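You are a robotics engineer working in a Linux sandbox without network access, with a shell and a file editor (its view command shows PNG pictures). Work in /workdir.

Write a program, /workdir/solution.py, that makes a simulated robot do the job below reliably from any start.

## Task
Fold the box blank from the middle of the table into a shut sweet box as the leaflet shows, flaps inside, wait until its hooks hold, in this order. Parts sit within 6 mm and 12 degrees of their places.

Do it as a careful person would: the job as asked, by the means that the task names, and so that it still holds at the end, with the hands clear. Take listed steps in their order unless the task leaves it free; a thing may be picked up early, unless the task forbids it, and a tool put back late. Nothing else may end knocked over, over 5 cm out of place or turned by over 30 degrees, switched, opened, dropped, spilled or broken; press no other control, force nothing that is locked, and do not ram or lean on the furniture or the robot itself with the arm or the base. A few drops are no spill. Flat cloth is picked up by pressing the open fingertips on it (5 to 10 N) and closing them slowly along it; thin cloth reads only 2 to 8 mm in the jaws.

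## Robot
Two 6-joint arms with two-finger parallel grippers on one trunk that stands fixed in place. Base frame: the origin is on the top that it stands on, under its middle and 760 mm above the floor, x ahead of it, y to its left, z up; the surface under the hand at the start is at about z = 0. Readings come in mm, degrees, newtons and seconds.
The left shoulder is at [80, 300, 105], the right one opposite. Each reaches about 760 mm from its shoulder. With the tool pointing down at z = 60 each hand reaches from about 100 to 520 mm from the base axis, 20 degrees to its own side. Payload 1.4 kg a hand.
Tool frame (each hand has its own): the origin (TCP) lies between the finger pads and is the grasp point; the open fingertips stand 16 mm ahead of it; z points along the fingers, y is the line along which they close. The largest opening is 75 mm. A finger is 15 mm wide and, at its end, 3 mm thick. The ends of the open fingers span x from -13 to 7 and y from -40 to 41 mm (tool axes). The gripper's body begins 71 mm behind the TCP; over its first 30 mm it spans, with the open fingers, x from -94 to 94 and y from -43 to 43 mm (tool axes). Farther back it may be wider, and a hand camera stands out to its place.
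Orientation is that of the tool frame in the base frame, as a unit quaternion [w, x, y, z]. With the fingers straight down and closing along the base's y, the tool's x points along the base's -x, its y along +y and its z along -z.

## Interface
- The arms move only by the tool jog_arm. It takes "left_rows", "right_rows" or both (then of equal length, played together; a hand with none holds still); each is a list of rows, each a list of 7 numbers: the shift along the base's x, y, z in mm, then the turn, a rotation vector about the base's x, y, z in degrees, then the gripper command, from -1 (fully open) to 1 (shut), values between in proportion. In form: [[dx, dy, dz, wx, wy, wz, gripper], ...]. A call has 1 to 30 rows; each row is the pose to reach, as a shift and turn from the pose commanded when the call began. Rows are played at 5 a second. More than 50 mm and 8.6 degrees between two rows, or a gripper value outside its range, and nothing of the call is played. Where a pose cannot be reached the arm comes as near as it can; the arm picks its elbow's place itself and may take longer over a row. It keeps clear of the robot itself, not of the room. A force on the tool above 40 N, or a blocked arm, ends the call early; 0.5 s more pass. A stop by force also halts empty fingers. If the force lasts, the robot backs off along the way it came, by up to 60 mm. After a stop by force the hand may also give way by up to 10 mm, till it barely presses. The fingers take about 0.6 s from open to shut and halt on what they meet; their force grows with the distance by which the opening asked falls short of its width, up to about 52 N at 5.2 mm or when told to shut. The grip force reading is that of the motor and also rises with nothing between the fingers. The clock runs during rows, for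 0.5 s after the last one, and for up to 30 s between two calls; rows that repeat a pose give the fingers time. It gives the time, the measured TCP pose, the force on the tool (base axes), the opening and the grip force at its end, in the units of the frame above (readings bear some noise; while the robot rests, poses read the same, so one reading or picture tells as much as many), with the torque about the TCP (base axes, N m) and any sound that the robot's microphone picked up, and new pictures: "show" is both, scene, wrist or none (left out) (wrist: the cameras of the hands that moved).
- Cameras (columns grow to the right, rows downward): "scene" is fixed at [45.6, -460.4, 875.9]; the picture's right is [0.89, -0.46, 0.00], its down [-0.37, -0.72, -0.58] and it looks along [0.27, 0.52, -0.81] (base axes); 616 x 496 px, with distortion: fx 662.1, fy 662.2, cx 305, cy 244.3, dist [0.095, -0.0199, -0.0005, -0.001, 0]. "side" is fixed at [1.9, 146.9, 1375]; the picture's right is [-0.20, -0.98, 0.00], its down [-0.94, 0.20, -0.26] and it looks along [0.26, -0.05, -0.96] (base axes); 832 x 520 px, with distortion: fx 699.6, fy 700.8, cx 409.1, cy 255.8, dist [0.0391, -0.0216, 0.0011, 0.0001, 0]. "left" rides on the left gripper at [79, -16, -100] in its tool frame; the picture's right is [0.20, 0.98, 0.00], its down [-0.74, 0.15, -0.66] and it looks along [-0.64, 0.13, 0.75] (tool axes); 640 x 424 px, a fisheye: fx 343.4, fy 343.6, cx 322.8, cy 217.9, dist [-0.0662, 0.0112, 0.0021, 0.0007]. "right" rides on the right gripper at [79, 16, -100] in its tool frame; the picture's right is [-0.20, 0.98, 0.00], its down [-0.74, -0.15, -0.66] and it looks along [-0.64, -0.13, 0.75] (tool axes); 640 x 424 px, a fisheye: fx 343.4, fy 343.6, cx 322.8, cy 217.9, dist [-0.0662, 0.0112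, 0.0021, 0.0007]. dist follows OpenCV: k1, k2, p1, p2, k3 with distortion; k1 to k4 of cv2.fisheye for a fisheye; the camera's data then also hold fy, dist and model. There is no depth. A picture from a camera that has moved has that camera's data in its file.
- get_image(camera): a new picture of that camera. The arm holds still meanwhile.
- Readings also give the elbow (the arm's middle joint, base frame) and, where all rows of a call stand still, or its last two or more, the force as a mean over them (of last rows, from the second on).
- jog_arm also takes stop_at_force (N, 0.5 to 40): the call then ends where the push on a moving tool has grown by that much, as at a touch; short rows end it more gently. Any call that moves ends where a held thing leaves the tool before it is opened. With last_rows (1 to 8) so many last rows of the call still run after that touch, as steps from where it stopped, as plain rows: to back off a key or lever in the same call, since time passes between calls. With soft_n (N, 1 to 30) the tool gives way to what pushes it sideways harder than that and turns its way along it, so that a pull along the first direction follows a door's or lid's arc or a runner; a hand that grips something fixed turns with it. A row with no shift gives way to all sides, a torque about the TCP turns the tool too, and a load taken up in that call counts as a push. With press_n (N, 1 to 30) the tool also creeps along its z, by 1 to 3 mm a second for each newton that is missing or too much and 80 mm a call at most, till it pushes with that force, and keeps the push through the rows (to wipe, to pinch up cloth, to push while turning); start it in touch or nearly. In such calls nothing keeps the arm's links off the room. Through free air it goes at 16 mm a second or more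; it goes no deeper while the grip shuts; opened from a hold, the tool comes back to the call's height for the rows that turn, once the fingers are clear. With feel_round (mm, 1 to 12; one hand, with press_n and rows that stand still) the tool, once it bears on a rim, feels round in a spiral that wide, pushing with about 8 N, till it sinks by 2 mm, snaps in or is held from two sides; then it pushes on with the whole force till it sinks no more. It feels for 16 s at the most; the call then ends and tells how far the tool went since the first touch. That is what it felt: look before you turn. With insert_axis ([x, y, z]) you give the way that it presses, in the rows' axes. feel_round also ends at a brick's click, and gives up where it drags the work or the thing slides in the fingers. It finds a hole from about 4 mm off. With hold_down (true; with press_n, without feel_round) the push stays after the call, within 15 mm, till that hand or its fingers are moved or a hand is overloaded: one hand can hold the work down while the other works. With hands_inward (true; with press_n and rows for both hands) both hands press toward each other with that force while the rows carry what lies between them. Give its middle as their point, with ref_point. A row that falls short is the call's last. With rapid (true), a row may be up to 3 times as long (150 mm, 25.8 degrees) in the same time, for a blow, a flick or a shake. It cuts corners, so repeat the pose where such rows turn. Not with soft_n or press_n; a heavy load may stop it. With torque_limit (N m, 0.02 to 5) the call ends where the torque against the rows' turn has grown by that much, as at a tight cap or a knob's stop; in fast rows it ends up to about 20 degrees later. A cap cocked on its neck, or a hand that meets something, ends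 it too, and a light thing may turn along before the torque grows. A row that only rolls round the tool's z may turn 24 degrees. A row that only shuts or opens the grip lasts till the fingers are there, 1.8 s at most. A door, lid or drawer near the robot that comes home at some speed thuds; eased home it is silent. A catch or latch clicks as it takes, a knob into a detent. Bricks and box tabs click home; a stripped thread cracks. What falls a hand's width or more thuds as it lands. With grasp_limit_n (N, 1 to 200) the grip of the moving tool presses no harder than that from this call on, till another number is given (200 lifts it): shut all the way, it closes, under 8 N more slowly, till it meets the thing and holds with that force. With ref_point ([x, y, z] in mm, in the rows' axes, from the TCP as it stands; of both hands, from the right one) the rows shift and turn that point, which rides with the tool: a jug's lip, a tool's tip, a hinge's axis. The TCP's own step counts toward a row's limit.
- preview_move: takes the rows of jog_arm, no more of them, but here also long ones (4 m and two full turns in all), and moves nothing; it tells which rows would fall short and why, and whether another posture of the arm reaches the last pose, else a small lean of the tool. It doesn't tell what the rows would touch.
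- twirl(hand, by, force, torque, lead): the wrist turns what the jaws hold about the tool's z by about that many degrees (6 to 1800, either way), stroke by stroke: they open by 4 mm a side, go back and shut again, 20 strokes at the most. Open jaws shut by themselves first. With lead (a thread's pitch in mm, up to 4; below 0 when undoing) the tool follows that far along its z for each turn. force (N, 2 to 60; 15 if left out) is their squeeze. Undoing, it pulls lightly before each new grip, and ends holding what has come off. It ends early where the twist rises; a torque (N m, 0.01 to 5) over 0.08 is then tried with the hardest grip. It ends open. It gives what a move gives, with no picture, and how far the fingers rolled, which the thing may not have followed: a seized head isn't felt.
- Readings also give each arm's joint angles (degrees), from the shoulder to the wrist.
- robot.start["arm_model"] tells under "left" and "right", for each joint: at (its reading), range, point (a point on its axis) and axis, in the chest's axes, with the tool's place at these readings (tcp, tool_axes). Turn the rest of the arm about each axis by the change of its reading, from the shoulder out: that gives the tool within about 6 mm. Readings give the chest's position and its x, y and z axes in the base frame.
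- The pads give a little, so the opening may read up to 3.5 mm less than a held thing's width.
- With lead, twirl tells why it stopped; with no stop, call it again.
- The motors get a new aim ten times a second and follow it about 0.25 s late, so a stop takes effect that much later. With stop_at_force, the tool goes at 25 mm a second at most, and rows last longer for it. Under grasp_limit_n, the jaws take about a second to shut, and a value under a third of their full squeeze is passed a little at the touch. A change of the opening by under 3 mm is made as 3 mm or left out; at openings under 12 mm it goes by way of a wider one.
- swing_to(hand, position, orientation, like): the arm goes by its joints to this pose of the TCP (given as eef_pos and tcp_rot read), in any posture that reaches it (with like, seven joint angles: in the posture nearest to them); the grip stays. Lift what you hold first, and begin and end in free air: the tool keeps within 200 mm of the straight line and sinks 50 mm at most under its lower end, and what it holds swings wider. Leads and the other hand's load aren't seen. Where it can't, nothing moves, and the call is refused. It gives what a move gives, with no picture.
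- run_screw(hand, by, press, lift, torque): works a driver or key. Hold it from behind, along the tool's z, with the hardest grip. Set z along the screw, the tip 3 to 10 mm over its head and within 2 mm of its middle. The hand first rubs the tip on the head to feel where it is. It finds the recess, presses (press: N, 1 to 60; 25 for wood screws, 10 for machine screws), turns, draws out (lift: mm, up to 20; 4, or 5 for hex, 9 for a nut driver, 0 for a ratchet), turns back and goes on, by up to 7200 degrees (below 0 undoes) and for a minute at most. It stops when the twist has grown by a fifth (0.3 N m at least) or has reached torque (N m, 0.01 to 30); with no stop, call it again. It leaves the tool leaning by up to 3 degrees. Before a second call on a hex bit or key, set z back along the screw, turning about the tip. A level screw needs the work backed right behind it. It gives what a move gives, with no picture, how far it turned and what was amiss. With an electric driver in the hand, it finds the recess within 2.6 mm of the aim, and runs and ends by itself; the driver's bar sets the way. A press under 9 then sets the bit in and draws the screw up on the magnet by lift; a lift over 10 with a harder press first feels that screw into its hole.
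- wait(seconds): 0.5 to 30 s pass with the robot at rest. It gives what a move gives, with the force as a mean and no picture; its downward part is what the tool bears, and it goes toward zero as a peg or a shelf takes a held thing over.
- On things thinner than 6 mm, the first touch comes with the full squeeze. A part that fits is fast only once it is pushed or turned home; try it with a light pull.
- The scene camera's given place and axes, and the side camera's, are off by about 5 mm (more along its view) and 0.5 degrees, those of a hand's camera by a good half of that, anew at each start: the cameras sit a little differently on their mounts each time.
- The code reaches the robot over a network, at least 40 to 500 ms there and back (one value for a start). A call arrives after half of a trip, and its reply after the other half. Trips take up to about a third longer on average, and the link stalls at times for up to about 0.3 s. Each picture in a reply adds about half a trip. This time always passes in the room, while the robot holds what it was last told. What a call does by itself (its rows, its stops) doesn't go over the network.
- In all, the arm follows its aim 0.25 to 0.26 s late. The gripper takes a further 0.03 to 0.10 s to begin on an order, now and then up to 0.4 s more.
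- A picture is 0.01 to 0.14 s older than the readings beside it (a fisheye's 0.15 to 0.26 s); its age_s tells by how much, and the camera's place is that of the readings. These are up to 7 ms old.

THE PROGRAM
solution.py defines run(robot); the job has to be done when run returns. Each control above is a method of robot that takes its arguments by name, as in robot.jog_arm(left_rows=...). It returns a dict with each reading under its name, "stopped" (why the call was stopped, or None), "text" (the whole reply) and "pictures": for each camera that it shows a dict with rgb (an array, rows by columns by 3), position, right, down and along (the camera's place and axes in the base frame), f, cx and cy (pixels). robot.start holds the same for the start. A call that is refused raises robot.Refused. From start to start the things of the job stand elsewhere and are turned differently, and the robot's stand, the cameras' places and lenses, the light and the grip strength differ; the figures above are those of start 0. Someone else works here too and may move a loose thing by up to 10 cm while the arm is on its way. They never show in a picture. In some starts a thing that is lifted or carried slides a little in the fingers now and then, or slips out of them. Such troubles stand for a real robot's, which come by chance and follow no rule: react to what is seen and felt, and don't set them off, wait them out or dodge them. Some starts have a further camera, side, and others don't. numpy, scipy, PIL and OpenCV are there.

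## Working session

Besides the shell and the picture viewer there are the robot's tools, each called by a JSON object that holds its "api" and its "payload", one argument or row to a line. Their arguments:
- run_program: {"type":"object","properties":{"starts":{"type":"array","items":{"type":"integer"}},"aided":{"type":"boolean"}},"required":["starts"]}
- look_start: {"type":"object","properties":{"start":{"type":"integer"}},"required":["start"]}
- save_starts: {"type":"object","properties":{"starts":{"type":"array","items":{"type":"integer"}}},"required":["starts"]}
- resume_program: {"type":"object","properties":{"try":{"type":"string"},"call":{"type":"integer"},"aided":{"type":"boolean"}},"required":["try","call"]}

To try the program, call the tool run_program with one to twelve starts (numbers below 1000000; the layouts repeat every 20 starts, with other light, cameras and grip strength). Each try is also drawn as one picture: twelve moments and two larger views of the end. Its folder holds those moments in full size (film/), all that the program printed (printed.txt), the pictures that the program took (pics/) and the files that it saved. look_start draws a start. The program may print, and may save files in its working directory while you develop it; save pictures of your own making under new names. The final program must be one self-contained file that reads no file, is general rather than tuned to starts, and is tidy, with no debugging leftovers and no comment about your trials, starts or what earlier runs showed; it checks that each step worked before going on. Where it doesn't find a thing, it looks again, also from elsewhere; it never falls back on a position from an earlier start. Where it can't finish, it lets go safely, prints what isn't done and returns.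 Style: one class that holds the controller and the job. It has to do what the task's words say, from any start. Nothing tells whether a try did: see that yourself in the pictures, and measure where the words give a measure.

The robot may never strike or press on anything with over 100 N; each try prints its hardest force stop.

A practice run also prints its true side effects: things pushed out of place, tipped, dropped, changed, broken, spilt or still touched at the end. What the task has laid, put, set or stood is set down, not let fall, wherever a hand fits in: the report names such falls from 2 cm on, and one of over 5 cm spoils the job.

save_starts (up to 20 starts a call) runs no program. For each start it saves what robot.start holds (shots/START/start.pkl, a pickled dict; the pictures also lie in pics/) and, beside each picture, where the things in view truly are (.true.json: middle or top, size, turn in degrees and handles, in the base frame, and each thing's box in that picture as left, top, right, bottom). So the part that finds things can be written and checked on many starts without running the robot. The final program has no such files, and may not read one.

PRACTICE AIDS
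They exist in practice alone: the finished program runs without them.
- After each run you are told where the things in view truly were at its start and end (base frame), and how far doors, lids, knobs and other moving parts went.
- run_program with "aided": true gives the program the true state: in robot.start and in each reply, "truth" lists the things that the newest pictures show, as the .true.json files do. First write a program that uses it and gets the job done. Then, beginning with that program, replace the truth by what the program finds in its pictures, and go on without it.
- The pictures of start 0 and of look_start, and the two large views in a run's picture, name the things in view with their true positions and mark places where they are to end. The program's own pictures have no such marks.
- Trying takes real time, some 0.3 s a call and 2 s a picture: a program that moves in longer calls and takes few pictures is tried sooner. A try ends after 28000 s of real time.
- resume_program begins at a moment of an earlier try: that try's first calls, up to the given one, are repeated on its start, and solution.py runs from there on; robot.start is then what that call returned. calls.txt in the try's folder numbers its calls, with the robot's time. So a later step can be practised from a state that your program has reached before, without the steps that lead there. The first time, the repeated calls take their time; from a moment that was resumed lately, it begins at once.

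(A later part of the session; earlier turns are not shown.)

```bash
cd /workdir; sed -n 1,420p solution.py
```

```text
"""Folds a sweet box from its blank with two arms.

A jointed model of the blank is fitted to the edges in the hand cameras' pictures, together with the
errors of both arms. Every fold is planned on that model and measured afterwards. When a step fails,
the robot lets go, finds the box again and goes on from the first step whose result is missing.
"""
import contextlib
import itertools
from functools import partial

import cv2
import numpy as np
from scipy.sparse.csgraph import dijkstra
from scipy.spatial import KDTree
from scipy.spatial.transform import Rotation

# ---------------------------------------------------------------- geometry


def unit(v):
    v = np.asarray(v, float)
    return v / np.linalg.norm(v)


def rot(v):
    """Rotation matrix of a rotation vector in degrees."""
    return cv2.Rodrigues(np.radians(np.asarray(v, float)))[0]


def rotvec(R):
    return Rotation.from_matrix(R).as_rotvec(degrees=True)


def frame(R=np.eye(3), p=(0, 0, 0)):
    T = np.eye(4)
    T[:3, :3], T[:3, 3] = R, p
    return T


def tool_frame(tip, z, x):
    """The frame at tip whose fingers point along z and whose camera side faces about x."""
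    z, y = unit(z), unit(np.cross(z, x))
    return frame(np.column_stack([np.cross(y, z), y, z]), tip)


def turn_about(point, v):
    R = rot(v)
    return frame(R, point - R @ point)


def inv(T):
    return frame(T[:3, :3].T, -T[:3, :3].T @ T[:3, 3])


def carry(T, X):
    return np.asarray(X, float) @ T[:3, :3].T + T[:3, 3]


def back_off(T, distance):
    return T @ frame(p=[0, 0, -distance])


def raised(T, height):
    return frame(p=[0, 0, height]) @ T


def on_table(yaw, x, y):
    return frame(rot([0, 0, yaw]), [x, y, 0])


def filled(points):
    """The points of a convex body and points on the lines between them."""
    points, f = points[::1 + len(points) // 30], np.linspace(0, 0.5, 3)[:, None, None, None]
    return (f * points[:, None] + (1 - f) * points[None]).reshape(-1, 3)


def squared_up(M):
    U, _, V = np.linalg.svd(M)
    return U @ V


def twist(axis, point):
    """Motion of one degree about a line, as (rotation, shift of the origin)."""
    return np.radians(np.r_[axis, np.cross(point, axis)])


def shift(axis):
    return np.r_[0, 0, 0, axis]


def sin(a):
    return np.sin(np.radians(a))


def cos(a):
    return np.cos(np.radians(a))


def project(cam, X):
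    """Points in camera axes to pixels."""
    k, x, y, z = cam['dist'], X[..., 0], X[..., 1], X[..., 2]
    if cam['model'] == 'fisheye':
        r = np.hypot(x, y) + 1e-9
        t = np.arctan2(r, z)
        s = t * np.polyval([k[3], k[2], k[1], k[0], 1], t * t) / r
    else:
        z = np.maximum(z, 1)
        s = np.polyval([k[1], k[0], 1], np.minimum((x * x + y * y) / z ** 2, 1)) / z
    return np.stack([cam['f'] * x * s + cam['cx'], cam['fy'] * y * s + cam['cy']], -1)


def rays(cam, px):
    """Pixels to directions in camera axes."""
    k = cam['dist']
    a, b = (px[..., 0] - cam['cx']) / cam['f'], (px[..., 1] - cam['cy']) / cam['fy']
    d = t = np.hypot(a, b) + 1e-9
    fisheye = cam['model'] == 'fisheye'
    for _ in range(8):
        t = d / np.polyval([k[3], k[2], k[1], k[0], 1] if fisheye else [k[1], k[0], 1], t * t)
    t = t if fisheye else np.arctan(t)
    return np.stack([a / d * np.sin(t), b / d * np.sin(t), np.cos(t)], -1)


def sample(image, px, how=cv2.INTER_LINEAR):
    return cv2.remap(image, px[..., 0].astype(np.float32), px[..., 1].astype(np.float32), how)


# ---------------------------------------------------------------- the blank
# Box axes: u along the floor, v toward the lid, z up. The end at +u is "R", that at -u is "L".
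# A panel is (parent, point on its crease, outward direction, outline) on the flat blank.

def blank_panels():
    ear = [(113 + 11 * cos(a), 87 + 11 * sin(a)) for a in np.linspace(-45, 130, 7)]
    hook = [(90.3, 55.3), (130.5, 57), (130.5, 63.5), (117.5, 76), *ear, (103, 93.5), (90.3, 104)]

    def strip(u, v0, v1):
        return [(-u, v0), (u, v0), (u, v1), (-u, v1)]

    panels = {'floor': (None, (0, 0), (0, 1), strip(89, -54, 54)),
              'front': ('floor', (0, -54), (0, -1), strip(90.3, -54, -104)),
              'back': ('floor', (0, 54), (0, 1), strip(90.3, 54, 104.3)),
              'lid': ('back', (0, 104.3), (0, 1), strip(87, 104.3, 210.3)),
              'tuck': ('lid', (0, 210.3), (0, 1), strip(85.5, 210.3, 240))}
    at_each_end = {'end': ('floor', [(89, -53), (138, -53), (138, 53), (89, 53)]),
                   'fhook': ('front', [(u, -v) for u, v in hook]),
                   'bhook': ('back', hook),
                   'side': ('lid', [(87, 106), (124, 114.5), (124, 201.5), (87, 209.5)]),
                   'corner': ('tuck', [(85.5, 211), (125.5, 218), (125.5, 238), (85.5, 240)])}
    for end, s in (('R', 1), ('L', -1)):
        for name, (parent, outline) in at_each_end.items():
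            panels[name + end] = (parent, (s * outline[0][0], 0), (s, 0), [(s * u, v) for u, v in outline])
    return panels


PANELS = blank_panels()
PANEL = {name: i for i, name in enumerate(PANELS)}
PARENT = [PANEL.get(p[0], -1) for p in PANELS.values()]
HINGE = np.array([[*p[1], 0] for p in PANELS.values()], float)
AXIS = np.array([[p[2][1], -p[2][0], 0] for p in PANELS.values()], float)
OUTLINE = [np.array(p[3], float) for p in PANELS.values()]
CARRIED_BY = np.zeros((len(PANELS), len(PANELS)), bool)
for _i in range(1, len(PANELS)):
    CARRIED_BY[_i] = CARRIED_BY[PARENT[_i]] | (np.arange(len(PANELS)) == _i)
RIM, CREASE, SLIT = range(3)


def edge_points(step=4.0):
    """Points on all edges of the flat blank: panel, kind, place, tangent, inward direction."""
    rows = []

    def add(i, a, b, kind, inward):
        count, t = max(1, round(np.linalg.norm(b - a) / step)), unit(b - a)
        for f in (np.arange(count) + 0.5) / count:
            rows.append([i, kind, *(a + f * (b - a)), 0, *t, 0, -inward * t[1], inward * t[0], 0])

    for i, P in enumerate(OUTLINE):
        Q = np.roll(P, -1, 0)
        inward = np.sign((P[:, 0] * Q[:, 1] - P[:, 1] * Q[:, 0]).sum())
        for a, b in zip(P, Q):
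            on = [j for j in range(1, len(PANELS))
                  if abs(np.cross(np.c_[[a, b], [0, 0]] - HINGE[j], AXIS[j])).max() < 0.1]
            if not any(PARENT[j] == i for j in on):
                add(i, a, b, CREASE if i in on else RIM, inward)
    for (end, s), t in itertools.product((('R', 1), ('L', -1)), (1, -1)):
        add(PANEL['end' + end], np.array([110 * s, 27 * t]), np.array([128 * s, 41.7 * t]), SLIT, 1)
    r = np.array(rows)
    return r[:, 0].astype(int), r[:, 1].astype(int), r[:, 2:5], r[:, 5:8], r[:, 8:11]


EDGE_PANEL, EDGE_KIND, EDGE_PLACE, EDGE_TANGENT, EDGE_INWARD = edge_points()
GRID = [np.vstack([EDGE_PLACE[EDGE_PANEL == i][::2] * f + np.r_[P.mean(0), 0] * (1 - f) for f in (1, 0.7, 0.4)])
        for i, P in enumerate(OUTLINE)]
BORDER = [np.vstack([np.linspace([*a, 0], [*b, 0], 1 + int(np.linalg.norm(b - a) / 25), endpoint=False)
                     for a, b in zip(P, np.roll(P, -1, 0))]) for P in OUTLINE]
SPAN = np.array([dict(lid=(-30, 93), tuck=(15, 100)).get(name, (-8, 96)) for name in PANELS])


def panel_frames(box, angles):
    T = [box]
    for i in range(1, len(PANELS)):
        T.append(T[PARENT[i]] @ turn_about(HINGE[i], AXIS[i] * angles[i]))
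    return np.array(T)


def on_lid(u, along, depth, lid):
    """Box axes of a point so far along the lid from its hinge and so deep under it."""
    return np.array([u, 54 - along * sin(lid) - depth * cos(lid), 51.5 + along * cos(lid) - depth * sin(lid)])


def first_hit(T, D):
    """How far the rays D go to the nearest panel (frames T in camera axes); inf for a miss."""
    best = np.full(len(D), np.inf)
    for F, a in zip(T, OUTLINE):
        o, d = -F[:3, 3] @ F[:3, :3], D @ F[:3, :3]
        t = -o[2] / np.where(abs(d[:, 2]) < 1e-9, 1e-9, d[:, 2])
        p = o[:2] + t[:, None] * d[:, :2]
        k = np.flatnonzero((t > 0) & (t < best) & (p > a.min(0)).all(1) & (p < a.max(0)).all(1))
        b, x, y = np.roll(a, -1, 0), p[k, :1], p[k, 1:]
        crossing = a[:, 0] + (y - a[:, 1]) * (b[:, 0] - a[:, 0]) / (b[:, 1] - a[:, 1] + 1e-9)
        k = k[(((a[:, 1] > y) != (b[:, 1] > y)) & (x < crossing)).sum(1) % 2 == 1]
        best[k] = t[k]
    return best


# ---------------------------------------------------------------- the robot

HANDS = ('left', 'right')
SIDE = {'left': -1, 'right': 1}
END = {'left': 'L', 'right': 'R'}
OTHER = {'left': 'right', 'right': 'left'}
HOME = np.array([-90.0, 270, -15])  # yaw, x and y at which both hands reach all creases
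TRUNK = 25  # the radius of the robot's trunk
FAR = 520  # the leaflet and the finished boxes stand beyond this x
UPRIGHT = 10  # the lid's angle up to which the side flaps clear the end walls
HOOKED, FLAPS_IN = 3, 7  # so many steps are done when all hooks hold, and when the side flaps are in
ATTEMPTS = 10
JOINTS = [0, 1, 3, 4, 5, 6]
TIP = frame(p=(0, 0, 16))
OPEN = 75.0
TUCK_GRIP = 'tuck', tool_frame([42, 224, 0], [-sin(55), -cos(55), 0], [cos(55), -sin(55), 0])
BALL = np.array([unit(v) for v in itertools.product((-1, 0, 1), repeat=3) if any(v)])


def hand_hulls(width):
    """Convex parts of a hand, in the frame of its fingertips."""
    hulls = []
    for s in (1, -1):
        cuts = [[[x, s * (width / 2 + y), -back]
                 for x, y in ((7, 0), (7, thick), (7 - wide, 0), (7 - wide, 0.6 * thick))]
                for back, wide, thick in ((0, 10, 1.7), (27, 34, 6.5), (50, 61, 16), (67, 98, 23), (88, 101, 23))]
        hulls += [np.array(a + b) for a, b in zip(cuts, cuts[1:])]
    return hulls + [np.array(list(itertools.product((-94, 10), (-45, 45), (-76, -116))), float)]


class Halt(Exception):
    """A step could not be done."""


class FellShort(Halt):
    """An arm would not go all of its way."""


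# The estimated state: the box's tilts, yaw and place; its crease angles; for each arm its joint offsets,
# the shift and tilt of its base and the mount of its camera.
ANGLES = slice(6, 21)
ARM = {'left': 21, 'right': 38}
MOUNT = {'left': 32, 'right': 49}
STATE = 55
CARD_Z = 1.2


class BoxFolder:
    def __init__(self, robot):
        self.robot = robot
        self.now = dict(robot.start)
        self.model = {}
        for hand in HANDS:
            m, chest = robot.start['arm_model'][hand], np.array(robot.start['chest position'])
            self.model[hand] = dict(
                at=np.array(m['at'])[JOINTS], range=np.array(m['range'])[JOINTS],
                point=np.array(m['point'])[JOINTS] + chest, axis=np.array([unit(m['axis'][j]) for j in JOINTS]),
                tool=frame(squared_up(np.array(m['tool_axes']).T), np.array(m['tcp']) + chest) @ TIP)
        self.aim = {hand: self.joints(hand) for hand in HANDS}
        self.width = {hand: OPEN for hand in HANDS}
        self.done = 0
        self.seen = False
        self.views = []
        self.prior = None
        self.x = np.zeros(STATE)
        self.x[3:6] = 310, 0, CARD_Z
        self.x[ANGLES] = [0, 35, 0, 0, 30] + [30] * 10
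        arm = [2.5] * 6 + [7, 7, 7, 1, 1] + [0.4] * 3 + [3, 3, 4]
        self.P = np.diag(np.array([0.2, 0.2, 5, 12, 12, 0.3, 1e-3] + [20] * 14 + arm + arm) ** 2)

    # ------------------------------------------------------------ kinematics

    def chain(self, hand, q):
        """Fingertip frame, and a point and the direction of each joint's axis."""
        m, T, points, axes = self.model[hand], np.eye(4), [], []
        for point, axis, angle in zip(m['point'], m['axis'], q - m['at']):
            points.append(carry(T, point))
            axes.append(T[:3, :3] @ axis)
            T = T @ turn_about(point, axis * angle)
        return T @ m['tool'], np.array(points), np.array(axes)

    def joints(self, hand):
        return np.array(self.now[hand + '_joint angles'])[JOINTS]

    def read_pose(self, hand):
        w, *xyz = self.now[hand + '_tcp_rot']
        return frame(Rotation.from_quat([*xyz, w]).as_matrix(), self.now[hand + '_eef_pos']) @ TIP

    def true_chain(self, hand, q, x=None):
        """Like chain, for where the arm truly is at the readings q."""
        c = (self.x if x is None else x)[ARM[hand]:]
        base = frame(p=c[6:9]) @ turn_about(self.model[hand]['point'][0], [c[9], c[10], 0])
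        T, points, axes = self.chain(hand, q + c[:6])
        return base @ T, carry(base, points), axes @ base[:3, :3].T

    def pose(self, hand):
        return self.true_chain(hand, self.joints(hand))[0]

    def solve(self, hand, goal, seed=None):
        """Joint readings that truly bring the fingertips to goal; None if out of reach."""
        low, high = (self.model[hand]['range'] + [1.5, -1.5]).T
        toward = goal[:2, 3] - self.model[hand]['point'][0, :2]
        heading = np.degrees(np.arctan2(toward[1], toward[0]))
        for q in [seed] if seed is not None else [[-heading, 10, 80, 50, 90, r] for r in (0, 90, -90)]:
            for _ in range(40):
                T, points, axes = self.true_chain(hand, np.array(q, float))
                miss = np.r_[goal[:3, 3] - T[:3, 3], 150 * np.radians(rotvec(goal[:3, :3] @ T[:3, :3].T))]
                if abs(miss).max() < 0.03:
                    return np.array(q, float)
                J = np.vstack([np.cross(axes, T[:3, 3] - points).T, 150 * axes.T])
                step = np.degrees(np.linalg.solve(J.T @ J + 25 * np.eye(6), J.T @ miss))
                q = np.clip(q + step * min(1, 25 / abs(step).max()), low, high)
        return None

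    # ------------------------------------------------------------ seeing

    @property
    def box(self):
        return self.box_frame(self.x)

    @staticmethod
    def box_frame(x):
        return frame(rot([x[0], x[1], 0]) @ rot([0, 0, x[2]]), x[3:6])

    def angle(self, name):
        return self.x[ANGLES][PANEL[name]]

    def loosen(self, index, spread, value=None):
        """Forgets what is known of one number of the state."""
        self.views = []
        self.P[index, :] = self.P[:, index] = 0
        self.P[index, index] = spread ** 2
        if value is not None:
            self.x[index] = value

    def expect(self, spread, **angles):
        for name, value in angles.items():
            self.loosen(ANGLES.start + PANEL[name], spread, value)

    def disturb(self, slide, turn, lift=0.3, tilt=0.3):
        """The box may have moved by so much."""
        for i, spread in ((0, tilt), (1, tilt), (5, lift)):
            self.loosen(i, spread, CARD_Z if i == 5 else 0)
        self.P[[2, 3, 4], [2, 3, 4]] += np.array([turn, slide, slide]) ** 2

    def camera(self, view, x):
        """A view's camera frame in state x, and the motion that each number of the state gives it."""
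        name, C, motion = view['name'], view['given'], np.zeros((STATE, 6))
        if name in HANDS:
            (T, points, axes), i = self.true_chain(name, view['q'], x), MOUNT[name]
            C = T @ inv(view['read']) @ C @ frame(rot(x[i:i + 3]), x[i + 3:i + 6])
            motion[ARM[name]:i + 6] = ([twist(a, p) for a, p in zip(axes, points)] + [shift(e) for e in np.eye(3)]
                                       + [twist(e, points[0]) for e in np.eye(3)[:2]]
                                       + [twist(e, C[:3, 3]) for e in C[:3, :3].T] + [shift(e) for e in C[:3, :3].T])
        return C, motion

    def make_view(self, name, cam):
        """A picture's colours and brightness, its likeness to card, and where the robot does not hide it."""
        view = dict(name=name, cam=cam, given=frame(
            squared_up(np.column_stack([cam['right'], cam['down'], cam['along']])), cam['position']))
        if name in HANDS:
            view.update(q=self.joints(name), read=self.read_pose(name))
        rgb = cam['rgb'].astype(np.float32)
        red, green, blue = cv2.split(np.log(cv2.GaussianBlur(rgb, (0, 0), 1.1) + 10))
        glare = np.clip((np.exp(np.minimum(red, green)) - 245) / 15, 0, 1)
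        view['card'] = np.clip(((red + green) / 2 - blue) / 0.28, 0.48 * glare, 1)
        view['colours'] = cv2.split(cv2.GaussianBlur(rgb, (0, 0), 0.8))
        view['light'] = np.log(cv2.GaussianBlur(rgb.mean(2), (0, 0), 0.9) + 10)
        free = view['free'] = np.zeros(red.shape, np.uint8)
        free[3:-3, 3:-3] = 1
        if name in HANDS:
            free &= cv2.circle(np.zeros_like(free), (round(cam['cx']), round(cam['cy'])), 335, 1, -1)
        to_camera = inv(self.camera(view, self.x)[0])
        for hand in HANDS:
            for part in self.body(hand, self.joints(hand), self.now[hand + '_width'])[:9 if hand == name else None]:
                X = carry(to_camera, filled(part))
                X = X[X[:, 2] > 0.1 * np.linalg.norm(X, axis=1)]
                if len(X) > 2:
                    hull = cv2.convexHull(project(cam, X).round().astype(np.int32))
                    cv2.fillConvexPoly(free, hull, 0)
                    cv2.polylines(free, [hull], True, 0, 21 if name in HANDS else 9)
        view['evidence'] = np.clip(3 * view['card'] - 1.3, -1, 1) * free
        return view

    @staticmethod
    def edge_scores(view, T, reach, wanted=True):
        """For the edge points in sight: how much the picture looks like such an edge, across it."""
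        cam, R = view['cam'], T[EDGE_PANEL, :3, :3]
        X = np.einsum('nij,nj->ni', R, EDGE_PLACE) + T[EDGE_PANEL, :3, 3]
        p = project(cam, X)
        along = project(cam, X + np.einsum('nij,nj->ni', R, EDGE_TANGENT)) - p
        inward = project(cam, X + np.einsum('nij,nj->ni', R, EDGE_INWARD)) - p
        scale, far = np.linalg.norm(along, axis=1) + 1e-9, np.linalg.norm(X, axis=1)
        along /= scale[:, None]
        n = along[:, ::-1] * [-1, 1]
        n *= np.where((inward * n).sum(1) < 0, 1, -1)[:, None]
```

{"api": "run_program", "payload": {
  "starts": [130001,141002,152003,163004,174005,185006,196007,207008,218009,229010,240011,251012]
}}

```text
start 130001: the program ran to its end; ended at 506 s after 245 calls; force stops 0; side effects: none; picture: runs/067_start130001/film.png
truly, at the start (base frame, mm): box blank middle [290.0, -60.0, 1.0], turned -81.0 degrees; far front hook tab middle [426.0, 292.0, 26.0], turned to 20.0 degrees (shut 90.0, open 0.0); front wall middle [342.0, 358.0, 20.0], turned to 13.0 degrees (shut 90.0, open 0.0); far end wall middle [478.0, 346.0, 25.0], turned to 22.0 degrees (shut 90.0, open 0.0); near lid corner tab middle [343.0, 349.0, 3.0], turned to 0.0 degrees (shut 90.0, open 0.0); near lid corner tab middle [334.0, 345.0, 2.0], turned to 0.0 degrees (shut 90.0, open 0.0); box blank middle [392.0, 418.0, 16.0], turned -130.0 degrees; near lid corner tab middle [300.0, 342.0, 1.0], turned to 0.0 degrees (shut 90.0, open 0.0); far lid corner tab middle [359.0, 174.0, 14.0], turned to 16.0 degrees (shut 90.0, open 0.0); front wall middle [322.0, 412.0, 14.0], turned to -0.0 degrees (shut 90.0, open 0.0); far back hook tab middle [523.0, 408.0, 23.0], turned to 22.0 degrees (shut 90.0, open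 0.0); mobile phone middle [311.0, -428.0, 5.0], turned -93.0 degrees; near lid side flap middle [603.0, -311.0, 139.0], turned to 88.7 degrees (shut 90.0, open 0.0); box blank middle [377.0, 469.0, 15.0], turned -134.0 degrees; far lid side flap middle [558.0, -161.0, 137.0], turned to 88.7 degrees (shut 90.0, open 0.0); near front hook tab middle [264.0, 428.0, 30.0], turned to 36.0 degrees (shut 90.0, open 0.0)
truly, at the end (base frame, mm): box blank middle [274.0, -12.0, 1.0], turned 179.0 degrees; far front hook tab middle [426.0, 292.0, 26.0], turned to 20.0 degrees (shut 90.0, open 0.0); front wall middle [342.0, 358.0, 20.0], turned to 13.0 degrees (shut 90.0, open 0.0); far front hook tab middle [355.0, 350.0, 12.0], turned to -0.0 degrees (shut 90.0, open 0.0); far end wall middle [478.0, 346.0, 25.0], turned to 22.0 degrees (shut 90.0, open 0.0); near lid corner tab middle [343.0, 349.0, 3.0], turned to 0.0 degrees (shut 90.0, open 0.0); box blank middle [392.0, 418.0, 16.0], turned -130.0 degrees; near lid corner tab middle [337.0, 360.0, 4.0], turned to 0.0 degrees (shut 90.0, open 0.0); near lid corner tab middle [334.0, 345.0, 2.0], turned to 0.0 degrees (shut 90.0, open 0.0); front wall middle [322.0, 412.0, 14.0], turned to -0.0 degrees (shut 90.0, open 0.0); near lid corner tab middle [300.0, 342.0, 1.0], turned to 0.0 degrees (shut 90.0, open 0.0); box blank middle [377.0, 469.0, 15.0], turned -134.0 degrees; far back hook tab middle [523.0, 408.0, 23.0], turned to 22.0 degrees (shut 90.0, open 0.0); mobile phone middle [311.0, -428.0, 5.0], turned -93.0 degrees; near front hook tab middle [264.0, 428.0, 30.0], turned to 36.0 degrees (shut 90.0, open 0.0); front wall middle [283.0, 431.0, 12.0], turned to -0.1 degrees (shut 90.0, open 0.0)
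truly, parts that move: far front hook tab turns from 90 (shut) to 0 (open) degrees: 20 at the start, 0.9 to 90.5 on the way, 88.8 at the end; front wall turns from 90 (shut) to 0 (open) degrees: 13 at the start, 13 to 13 on the way, 13 at the end; far end wall turns from 90 (shut) to 0 (open) degrees: 22 at the start, 22 to 89.9 on the way, 22 at the end; near lid corner tab turns from 90 (shut) to 0 (open) degrees: 0 at the start, 0 to 0 on the way, 0 at the end; near lid corner tab turns from 90 (shut) to 0 (open) degrees: 0 at the start, 0 to 0 on the way, 0 at the end; near lid corner tab turns from 90 (shut) to 0 (open) degrees: 0 at the start, 0 to 0 on the way, 0 at the end; far lid corner tab turns from 90 (shut) to 0 (open) degrees: 16 at the start, 15.1 to 116.2 on the way, 89 at the end; front wall turns from 90 (shut) to 0 (open) degrees: -0 at the start, -0 to -0 on the way, -0 at the end
The box is folded and shut.

start 141002: the program ran to its end; ended at 536 s after 245 calls; force stops 0; side effects: none; picture: runs/067_start141002/film.png
truly, at the start (base frame, mm): box blank middle [340.0, -10.0, 1.0], turned -81.0 degrees; far lid corner tab middle [409.0, 224.0, 14.0], turned to 16.0 degrees (shut 90.0, open 0.0); far front hook tab middle [476.0, 342.0, 26.0], turned to 20.0 degrees (shut 90.0, open 0.0); far front hook tab middle [405.0, 400.0, 12.0], turned to -0.0 degrees (shut 90.0, open 0.0); front wall middle [392.0, 408.0, 20.0], turned to 13.0 degrees (shut 90.0, open 0.0); near lid corner tab middle [384.0, 395.0, 2.0], turned to 0.0 degrees (shut 90.0, open 0.0); near lid corner tab middle [393.0, 399.0, 3.0], turned to 0.0 degrees (shut 90.0, open 0.0); mobile phone middle [361.0, -378.0, 5.0], turned -93.0 degrees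; near lid corner tab middle [350.0, 392.0, 1.0], turned to 0.0 degrees (shut 90.0, open 0.0); near lid corner tab middle [387.0, 410.0, 4.0], turned to 0.0 degrees (shut 90.0, open 0.0); tuck flap middle [306.0, 210.0, 9.0], turned to 34.0 degrees (shut 90.0, open 0.0); far lid side flap middle [417.0, 161.0, 11.0], turned to 33.9 degrees (shut 90.0, open 0.0); far end wall middle [528.0, 396.0, 25.0], turned to 22.0 degrees (shut 90.0, open 0.0); front wall middle [372.0, 462.0, 14.0], turned to -0.0 degrees (shut 90.0, open 0.0); box blank middle [442.0, 468.0, 16.0], turned -130.0 degrees; lid middle [316.0, 145.0, 1.0], turned to 1.0 degrees (shut 90.0, open 0.0)
truly, at the end (base frame, mm): box blank middle [276.0, -24.0, 1.0], turned 179.0 degrees; far front hook tab middle [476.0, 342.0, 26.0], turned to 20.0 degrees (shut 90.0, open 0.0); mobile phone middle [361.0, -378.0, 5.0], turned -93.0 degrees; front wall middle [392.0, 408.0, 20.0], turned to 13.0 degrees (shut 90.0, open 0.0); near lid corner tab middle [350.0, 392.0, 1.0], turned to 0.0 degrees (shut 90.0, open 0.0); far end wall middle [528.0, 396.0, 25.0], turned to 22.0 degrees (shut 90.0, open 0.0); front wall middle [372.0, 462.0, 14.0], turned to -0.0 degrees (shut 90.0, open 0.0); box blank middle [442.0, 468.0, 16.0], turned -130.0 degrees; near front hook tab middle [314.0, 478.0, 30.0], turned to 36.0 degrees (shut 90.0, open 0.0); front wall middle [333.0, 481.0, 12.0], turned to -0.1 degrees (shut 90.0, open 0.0); tuck flap middle [321.0, 478.0, 2.0], turned to 0.0 degrees (shut 90.0, open 0.0); box blank middle [427.0, 519.0, 15.0], turned -134.0 degrees; tuck flap middle [302.0, 484.0, 1.0], turned to 0.0 degrees (shut 90.0, open 0.0); far back hook tab middle [573.0, 458.0, 23.0],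 turned to 22.0 degrees (shut 90.0, open 0.0); box blank middle [394.0, 532.0, 14.0], turned -140.0 degrees; near end wall middle [358.0, 538.0, 29.0], turned to 32.0 degrees (shut 90.0, open 0.0)
truly, parts that move: far lid corner tab turns from 90 (shut) to 0 (open) degrees: 16 at the start, 15 to 116.4 on the way, 89 at the end; far front hook tab turns from 90 (shut) to 0 (open) degrees: 20 at the start, 20 to 20 on the way, 20 at the end; far front hook tab turns from 90 (shut) to 0 (open) degrees: -0 at the start, -0 to -0 on the way, -0 at the end; front wall turns from 90 (shut) to 0 (open) degrees: 13 at the start, 13 to 13 on the way, 13 at the end; near lid corner tab turns from 90 (shut) to 0 (open) degrees: 0 at the start, 0 to 0 on the way, 0 at the end; near lid corner tab turns from 90 (shut) to 0 (open) degrees: 0 at the start, 0 to 0 on the way, 0 at the end; near lid corner tab turns from 90 (shut) to 0 (open) degrees: 0 at the start, 0 to 0 on the way, 0 at the end; near lid corner tab turns from 90 (shut) to 0 (open) degrees: 0 at the start, 0 to 0 on the way, 0 at the end
The box is folded and shut.

start 152003: the program ran to its end; ended at 500 s after 245 calls; force stops 0; side effects: none; picture: runs/067_start152003/film.png
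truly, at the start (base frame, mm): box blank middle [290.0, -10.0, 1.0], turned -81.0 degrees; far front hook tab middle [426.0, 342.0, 26.0], turned to 20.0 degrees (shut 90.0, open 0.0); far lid corner tab middle [359.0, 224.0, 14.0], turned to 16.0 degrees (shut 90.0, open 0.0); far end wall middle [478.0, 396.0, 25.0], turned to 22.0 degrees (shut 90.0, open 0.0); front wall middle [342.0, 408.0, 20.0], turned to 13.0 degrees (shut 90.0, open 0.0); near lid corner tab middle [343.0, 399.0, 3.0], turned to 0.0 degrees (shut 90.0, open 0.0); near lid corner tab middle [334.0, 395.0, 2.0], turned to 0.0 degrees (shut 90.0, open 0.0); near lid corner tab middle [337.0, 410.0, 4.0], turned to 0.0 degrees (shut 90.0, open 0.0); mobile phone middle [311.0, -378.0, 5.0], turned -93.0 degrees; far lid side flap middle [367.0, 161.0, 11.0], turned to 33.9 degrees (shut 90.0, open 0.0); near lid corner tab middle [300.0, 392.0, 1.0], turned to 0.0 degrees (shut 90.0, open 0.0); box blank middle [392.0, 468.0, 16.0], turned -130.0 degrees; tuck flap middle [256.0, 210.0, 9.0], turned to 34.0 degrees (shut 90.0, open 0.0); near lid side flap middle [603.0, -261.0, 139.0], turned to 88.7 degrees (shut 90.0, open 0.0); front wall middle [322.0, 462.0, 14.0], turned to -0.0 degrees (shut 90.0, open 0.0); far back hook tab middle [523.0, 458.0, 23.0], turned to 22.0 degrees (shut 90.0, open 0.0)
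truly, at the end (base frame, mm): box blank middle [277.0, -5.0, 1.0], turned 179.0 degrees; far front hook tab middle [426.0, 342.0, 26.0], turned to 20.0 degrees (shut 90.0, open 0.0); far end wall middle [478.0, 396.0, 25.0], turned to 22.0 degrees (shut 90.0, open 0.0); front wall middle [342.0, 408.0, 20.0], turned to 13.0 degrees (shut 90.0, open 0.0); mobile phone middle [311.0, -378.0, 5.0], turned -93.0 degrees; phone side key middle [326.0, -417.0, 5.0], slid to -0.0 (shut 0.0, open 1.0); box blank middle [392.0, 468.0, 16.0], turned -130.0 degrees; near lid corner tab middle [300.0, 392.0, 1.0], turned to 0.0 degrees (shut 90.0, open 0.0); near lid side flap middle [603.0, -261.0, 139.0], turned to 88.7 degrees (shut 90.0, open 0.0); front wall middle [322.0, 462.0, 14.0], turned to -0.0 degrees (shut 90.0, open 0.0); far back hook tab middle [523.0, 458.0, 23.0], turned to 22.0 degrees (shut 90.0, open 0.0); near lid side flap middle [599.0, -431.0, 138.0], turned to 88.7 degrees (shut 90.0, open 0.0); box blank middle [377.0, 519.0, 15.0], turned -134.0 degrees; far lid side flap middle [616.0, -332.0, 33.0], turned to 88.7 degrees (shut 90.0, open 0.0); near end wall middle [504.0, 491.0, 1.0], turned to 0.0 degrees (shut 90.0, open 0.0); near front hook tab middle [264.0, 478.0, 30.0], turned to 36.0 degrees (shut 90.0, open 0.0)
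truly, parts that move: far front hook tab turns from 90 (shut) to 0 (open) degrees: 20 at the start, 1.2 to 90.5 on the way, 20 at the end; far lid corner tab turns from 90 (shut) to 0 (open) degrees: 16 at the start, 15.1 to 117 on the way, 89 at the end; far end wall turns from 90 (shut) to 0 (open) degrees: 22 at the start, 22 to 91 on the way, 22 at the end; front wall turns from 90 (shut) to 0 (open) degrees: 13 at the start, 13 to 13 on the way, 13 at the end; near lid corner tab turns from 90 (shut) to 0 (open) degrees: 0 at the start, 0 to 0 on the way, 0 at the end; near lid corner tab turns from 90 (shut) to 0 (open) degrees: 0 at the start, 0 to 0 on the way, 0 at the end; near lid corner tab turns from 90 (shut) to 0 (open) degrees: 0 at the start, 0 to 0 on the way, 0 at the end; far lid side flap turns from 90 (shut) to 0 (open) degrees: 33.9 at the start, 16.3 to 96.8 on the way, 88.7 at the end
The box is folded and shut.

start 163004: the program ran to its end; ended at 491 s after 246 calls; force stops 0; side effects: none; picture: runs/067_start163004/film.png
truly, at the start (base frame, mm): box blank middle [290.0, -110.0, 1.0], turned -81.0 degrees; far front hook tab middle [426.0, 242.0, 26.0], turned to 20.0 degrees (shut 90.0, open 0.0); front wall middle [342.0, 308.0, 20.0], turned to 13.0 degrees (shut 90.0, open 0.0); far end wall middle [478.0, 296.0, 25.0], turned to 22.0 degrees (shut 90.0, open 0.0); box blank middle [392.0, 368.0, 16.0], turned -130.0 degrees; near lid corner tab middle [343.0, 299.0, 3.0], turned to 0.0 degrees (shut 90.0, open 0.0); near lid corner tab middle [334.0, 295.0, 2.0], turned to 0.0 degrees (shut 90.0, open 0.0); front wall middle [322.0, 362.0, 14.0], turned to -0.0 degrees (shut 90.0, open 0.0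); near lid corner tab middle [300.0, 292.0, 1.0], turned to 0.0 degrees (shut 90.0, open 0.0); box blank middle [377.0, 419.0, 15.0], turned -134.0 degrees; far front hook tab middle [406.0, -159.0, 20.0], turned to 10.0 degrees (shut 90.0, open 0.0); far back hook tab middle [523.0, 358.0, 23.0], turned to 22.0 degrees (shut 90.0, open 0.0); back wall middle [443.0, 428.0, 17.0], turned to -0.7 degrees (shut 90.0, open 0.0); far lid side flap middle [558.0, -211.0, 137.0], turned to 88.7 degrees (shut 90.0, open 0.0); front wall middle [283.0, 381.0, 12.0], turned to -0.1 degrees (shut 90.0, open 0.0); near front hook tab middle [264.0, 378.0, 30.0], turned to 36.0 degrees (shut 90.0, open 0.0)
truly, at the end (base frame, mm): box blank middle [264.0, -5.0, 1.0], turned -180.0 degrees; box blank middle [392.0, 368.0, 16.0], turned -130.0 degrees; front wall middle [342.0, 308.0, 20.0], turned to 13.0 degrees (shut 90.0, open 0.0); front wall middle [322.0, 362.0, 14.0], turned to -0.0 degrees (shut 90.0, open 0.0); far end wall middle [478.0, 296.0, 25.0], turned to 22.0 degrees (shut 90.0, open 0.0); near lid corner tab middle [343.0, 299.0, 3.0], turned to 0.0 degrees (shut 90.0, open 0.0); box blank middle [377.0, 419.0, 15.0], turned -134.0 degrees; far front hook tab middle [426.0, 242.0, 26.0], turned to 20.0 degrees (shut 90.0, open 0.0); near lid corner tab middle [334.0, 295.0, 2.0], turned to 0.0 degrees (shut 90.0, open 0.0); back wall middle [443.0, 428.0, 17.0], turned to -0.7 degrees (shut 90.0, open 0.0); near end wall middle [308.0, 438.0, 29.0], turned to 32.0 degrees (shut 90.0, open 0.0); near front hook tab middle [264.0, 378.0, 30.0], turned to 36.0 degrees (shut 90.0, open 0.0); near lid corner tab middle [300.0, 292.0, 1.0], turned to 0.0 degrees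 (shut 90.0, open 0.0); front wall middle [283.0, 381.0, 12.0], turned to -0.1 degrees (shut 90.0, open 0.0); far back hook tab middle [523.0, 358.0, 23.0], turned to 22.0 degrees (shut 90.0, open 0.0); far lid side flap middle [558.0, -211.0, 137.0], turned to 88.7 degrees (shut 90.0, open 0.0)
truly, parts that move: far front hook tab turns from 90 (shut) to 0 (open) degrees: 20 at the start, 20 to 20 on the way, 20 at the end; front wall turns from 90 (shut) to 0 (open) degrees: 13 at the start, 13 to 13 on the way, 13 at the end; far end wall turns from 90 (shut) to 0 (open) degrees: 22 at the start, 22 to 90 on the way, 22 at the end; near lid corner tab turns from 90 (shut) to 0 (open) degrees: 0 at the start, 0 to 0 on the way, 0 at the end; near lid corner tab turns from 90 (shut) to 0 (open) degrees: 0 at the start, 0 to 0 on the way, 0 at the end; front wall turns from 90 (shut) to 0 (open) degrees: -0 at the start, -0 to -0 on the way, -0 at the end; near lid corner tab turns from 90 (shut) to 0 (open) degrees: 0 at the start, 0 to 0 on the way, 0 at the end; far front hook tab turns from 90 (shut) to 0 (open) degrees: 10 at the start, 10 to 10 on the way, 10 at the end
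The box is folded and shut.

start 174005: the program ran to its end; ended at 566 s after 245 calls; force stops 0; side effects: none; picture: runs/067_start174005/film.png
truly, at the start (base frame, mm): box blank middle [290.0, -10.0, 1.0], turned -81.0 degrees; far front hook tab middle [426.0, 342.0, 26.0], turned to 20.0 degrees (shut 90.0, open 0.0); far lid corner tab middle [359.0, 224.0, 14.0], turned to 16.0 degrees (shut 90.0, open 0.0); far front hook tab middle [355.0, 400.0, 12.0], turned to -0.0 degrees (shut 90.0, open 0.0); far end wall middle [478.0, 396.0, 25.0], turned to 22.0 degrees (shut 90.0, open 0.0); front wall middle [342.0, 408.0, 20.0], turned to 13.0 degrees (shut 90.0, open 0.0); near lid corner tab middle [343.0, 399.0, 3.0], turned to 0.0 degrees (shut 90.0, open 0.0); near lid corner tab middle [334.0, 395.0, 2.0], turned to 0.0 degrees (shut 90.0, open 0.0); mobile phone middle [311.0, -378.0, 5.0], turned -93.0 degrees; near lid corner tab middle [337.0, 410.0, 4.0], turned to 0.0 degrees (shut 90.0, open 0.0); far lid side flap middle [367.0, 161.0, 11.0], turned to 33.9 degrees (shut 90.0, open 0.0); near lid corner tab middle [300.0, 392.0, 1.0], turned to 0.0 degrees (shut 90.0, open 0.0); box blank middle [392.0, 468.0, 16.0], turned -130.0 degrees; tuck flap middle [256.0, 210.0, 9.0], turned to 34.0 degrees (shut 90.0, open 0.0); near lid side flap middle [603.0, -261.0, 139.0], turned to 88.7 degrees (shut 90.0, open 0.0); front wall middle [322.0, 462.0, 14.0], turned to -0.0 degrees (shut 90.0, open 0.0)
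truly, at the end (base frame, mm): box blank middle [273.0, -18.0, 1.0], turned 179.0 degrees; far front hook tab middle [426.0, 342.0, 26.0], turned to 20.0 degrees (shut 90.0, open 0.0); far front hook tab middle [355.0, 400.0, 12.0], turned to -0.0 degrees (shut 90.0, open 0.0); far end wall middle [478.0, 396.0, 25.0], turned to 22.0 degrees (shut 90.0, open 0.0); front wall middle [342.0, 408.0, 20.0], turned to 13.0 degrees (shut 90.0, open 0.0); mobile phone middle [311.0, -378.0, 5.0], turned -93.0 degrees; near lid corner tab middle [343.0, 399.0, 3.0], turned to 0.0 degrees (shut 90.0, open 0.0); phone side key middle [326.0, -417.0, 5.0], slid to -0.0 (shut 0.0, open 1.0); near lid corner tab middle [334.0, 395.0, 2.0], turned to 0.0 degrees (shut 90.0, open 0.0); near lid corner tab middle [337.0, 410.0, 4.0], turned to 0.0 degrees (shut 90.0, open 0.0); near lid corner tab middle [300.0, 392.0, 1.0], turned to 0.0 degrees (shut 90.0, open 0.0); box blank middle [392.0, 468.0, 16.0], turned -130.0 degrees; front wall middle [322.0, 462.0, 14.0], turned to -0.0 degrees (shut 90.0, open 0.0); far back hook tab middle [523.0, 458.0, 23.0], turned to 22.0 degrees (shut 90.0, open 0.0); near lid side flap middle [603.0, -261.0, 139.0], turned to 88.7 degrees (shut 90.0, open 0.0); near lid side flap middle [599.0, -431.0, 138.0], turned to 88.7 degrees (shut 90.0, open 0.0)
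truly, parts that move: far front hook tab turns from 90 (shut) to 0 (open) degrees: 20 at the start, 20 to 20 on the way, 20 at the end; far lid corner tab turns from 90 (shut) to 0 (open) degrees: 16 at the start, 14.6 to 115.5 on the way, 89 at the end; far front hook tab turns from 90 (shut) to 0 (open) degrees: -0 at the start, -0 to -0 on the way, -0 at the end; far end wall turns from 90 (shut) to 0 (open) degrees: 22 at the start, 22 to 90.4 on the way, 22 at the end; front wall turns from 90 (shut) to 0 (open) degrees: 13 at the start, 13 to 13 on the way, 13 at the end; near lid corner tab turns from 90 (shut) to 0 (open) degrees: 0 at the start, 0 to 0 on the way, 0 at the end; near lid corner tab turns from 90 (shut) to 0 (open) degrees: 0 at the start, 0 to 0 on the way, 0 at the end; near lid corner tab turns from 90 (shut) to 0 (open) degrees: 0 at the start, 0 to 0 on the way, 0 at the end
The box is folded and shut.

start 185006: the program ran to its end; ended at 535 s after 246 calls; force stops 0; side effects: none; picture: runs/067_start185006/film.png
truly, at the start (base frame, mm): box blank middle [290.0, -10.0, 1.0], turned -81.0 degrees; far front hook tab middle [426.0, 342.0, 26.0], turned to 20.0 degrees (shut 90.0, open 0.0); far lid corner tab middle [359.0, 224.0, 14.0], turned to 16.0 degrees (shut 90.0, open 0.0); far front hook tab middle [355.0, 400.0, 12.0], turned to -0.0 degrees (shut 90.0, open 0.0); far end wall middle [478.0, 396.0, 25.0], turned to 22.0 degrees (shut 90.0, open 0.0); front wall middle [342.0, 408.0, 20.0], turned to 13.0 degrees (shut 90.0, open 0.0); mobile phone middle [311.0, -378.0, 5.0], turned -93.0 degrees; near lid corner tab middle [343.0, 399.0, 3.0], turned to 0.0 degrees (shut 90.0, open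 0.0); near lid corner tab middle [334.0, 395.0, 2.0], turned to 0.0 degrees (shut 90.0, open 0.0); near lid corner tab middle [337.0, 410.0, 4.0], turned to 0.0 degrees (shut 90.0, open 0.0); far lid side flap middle [367.0, 161.0, 11.0], turned to 33.9 degrees (shut 90.0, open 0.0); phone side key middle [326.0, -417.0, 5.0], slid to -0.0 (shut 0.0, open 1.0); near lid corner tab middle [300.0, 392.0, 1.0], turned to 0.0 degrees (shut 90.0, open 0.0); tuck flap middle [256.0, 210.0, 9.0], turned to 34.0 degrees (shut 90.0, open 0.0); box blank middle [392.0, 468.0, 16.0], turned -130.0 degrees; near lid side flap middle [603.0, -261.0, 139.0], turned to 88.7 degrees (shut 90.0, open 0.0)
truly, at the end (base frame, mm): box blank middle [258.0, 0.0, 1.0], turned -180.0 degrees; far front hook tab middle [426.0, 342.0, 26.0], turned to 20.0 degrees (shut 90.0, open 0.0); front wall middle [342.0, 408.0, 20.0], turned to 13.0 degrees (shut 90.0, open 0.0); far front hook tab middle [355.0, 400.0, 12.0], turned to -0.0 degrees (shut 90.0, open 0.0); near lid corner tab middle [343.0, 399.0, 3.0], turned to 0.0 degrees (shut 90.0, open 0.0); near lid corner tab middle [334.0, 395.0, 2.0], turned to 0.0 degrees (shut 90.0, open 0.0); far end wall middle [478.0, 396.0, 25.0], turned to 22.0 degrees (shut 90.0, open 0.0); near lid corner tab middle [337.0, 410.0, 4.0], turned to 0.0 degrees (shut 90.0, open 0.0); mobile phone middle [311.0, -378.0, 5.0], turned -93.0 degrees; near lid corner tab middle [300.0, 392.0, 1.0], turned to 0.0 degrees (shut 90.0, open 0.0); phone side key middle [326.0, -417.0, 5.0], slid to -0.0 (shut 0.0, open 1.0); box blank middle [392.0, 468.0, 16.0], turned -130.0 degrees; front wall middle [322.0, 462.0, 14.0], turned to -0.0 degrees (shut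 90.0, open 0.0); near front hook tab middle [264.0, 478.0, 30.0], turned to 36.0 degrees (shut 90.0, open 0.0); front wall middle [283.0, 481.0, 12.0], turned to -0.1 degrees (shut 90.0, open 0.0); near lid side flap middle [603.0, -261.0, 139.0], turned to 88.7 degrees (shut 90.0, open 0.0)
truly, parts that move: far front hook tab turns from 90 (shut) to 0 (open) degrees: 20 at the start, 20 to 20 on the way, 20 at the end; far lid corner tab turns from 90 (shut) to 0 (open) degrees: 16 at the start, 15 to 116 on the way, 89 at the end; far front hook tab turns from 90 (shut) to 0 (open) degrees: -0 at the start, -0 to -0 on the way, -0 at the end; far end wall turns from 90 (shut) to 0 (open) degrees: 22 at the start, 22 to 92.7 on the way, 22 at the end; front wall turns from 90 (shut) to 0 (open) degrees: 13 at the start, 13 to 90.2 on the way, 89.4 at the end; near lid corner tab turns from 90 (shut) to 0 (open) degrees: 0 at the start, 0 to 0 on the way, 0 at the end; near lid corner tab turns from 90 (shut) to 0 (open) degrees: 0 at the start, 0 to 0 on the way, 0 at the end; near lid corner tab turns from 90 (shut) to 0 (open) degrees: 0 at the start, 0 to 0 on the way, 0 at the end
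The box is folded and shut.

start 196007: the program ran to its end; ended at 494 s after 245 calls; force stops 0; side effects: none; picture: runs/067_start196007/film.png
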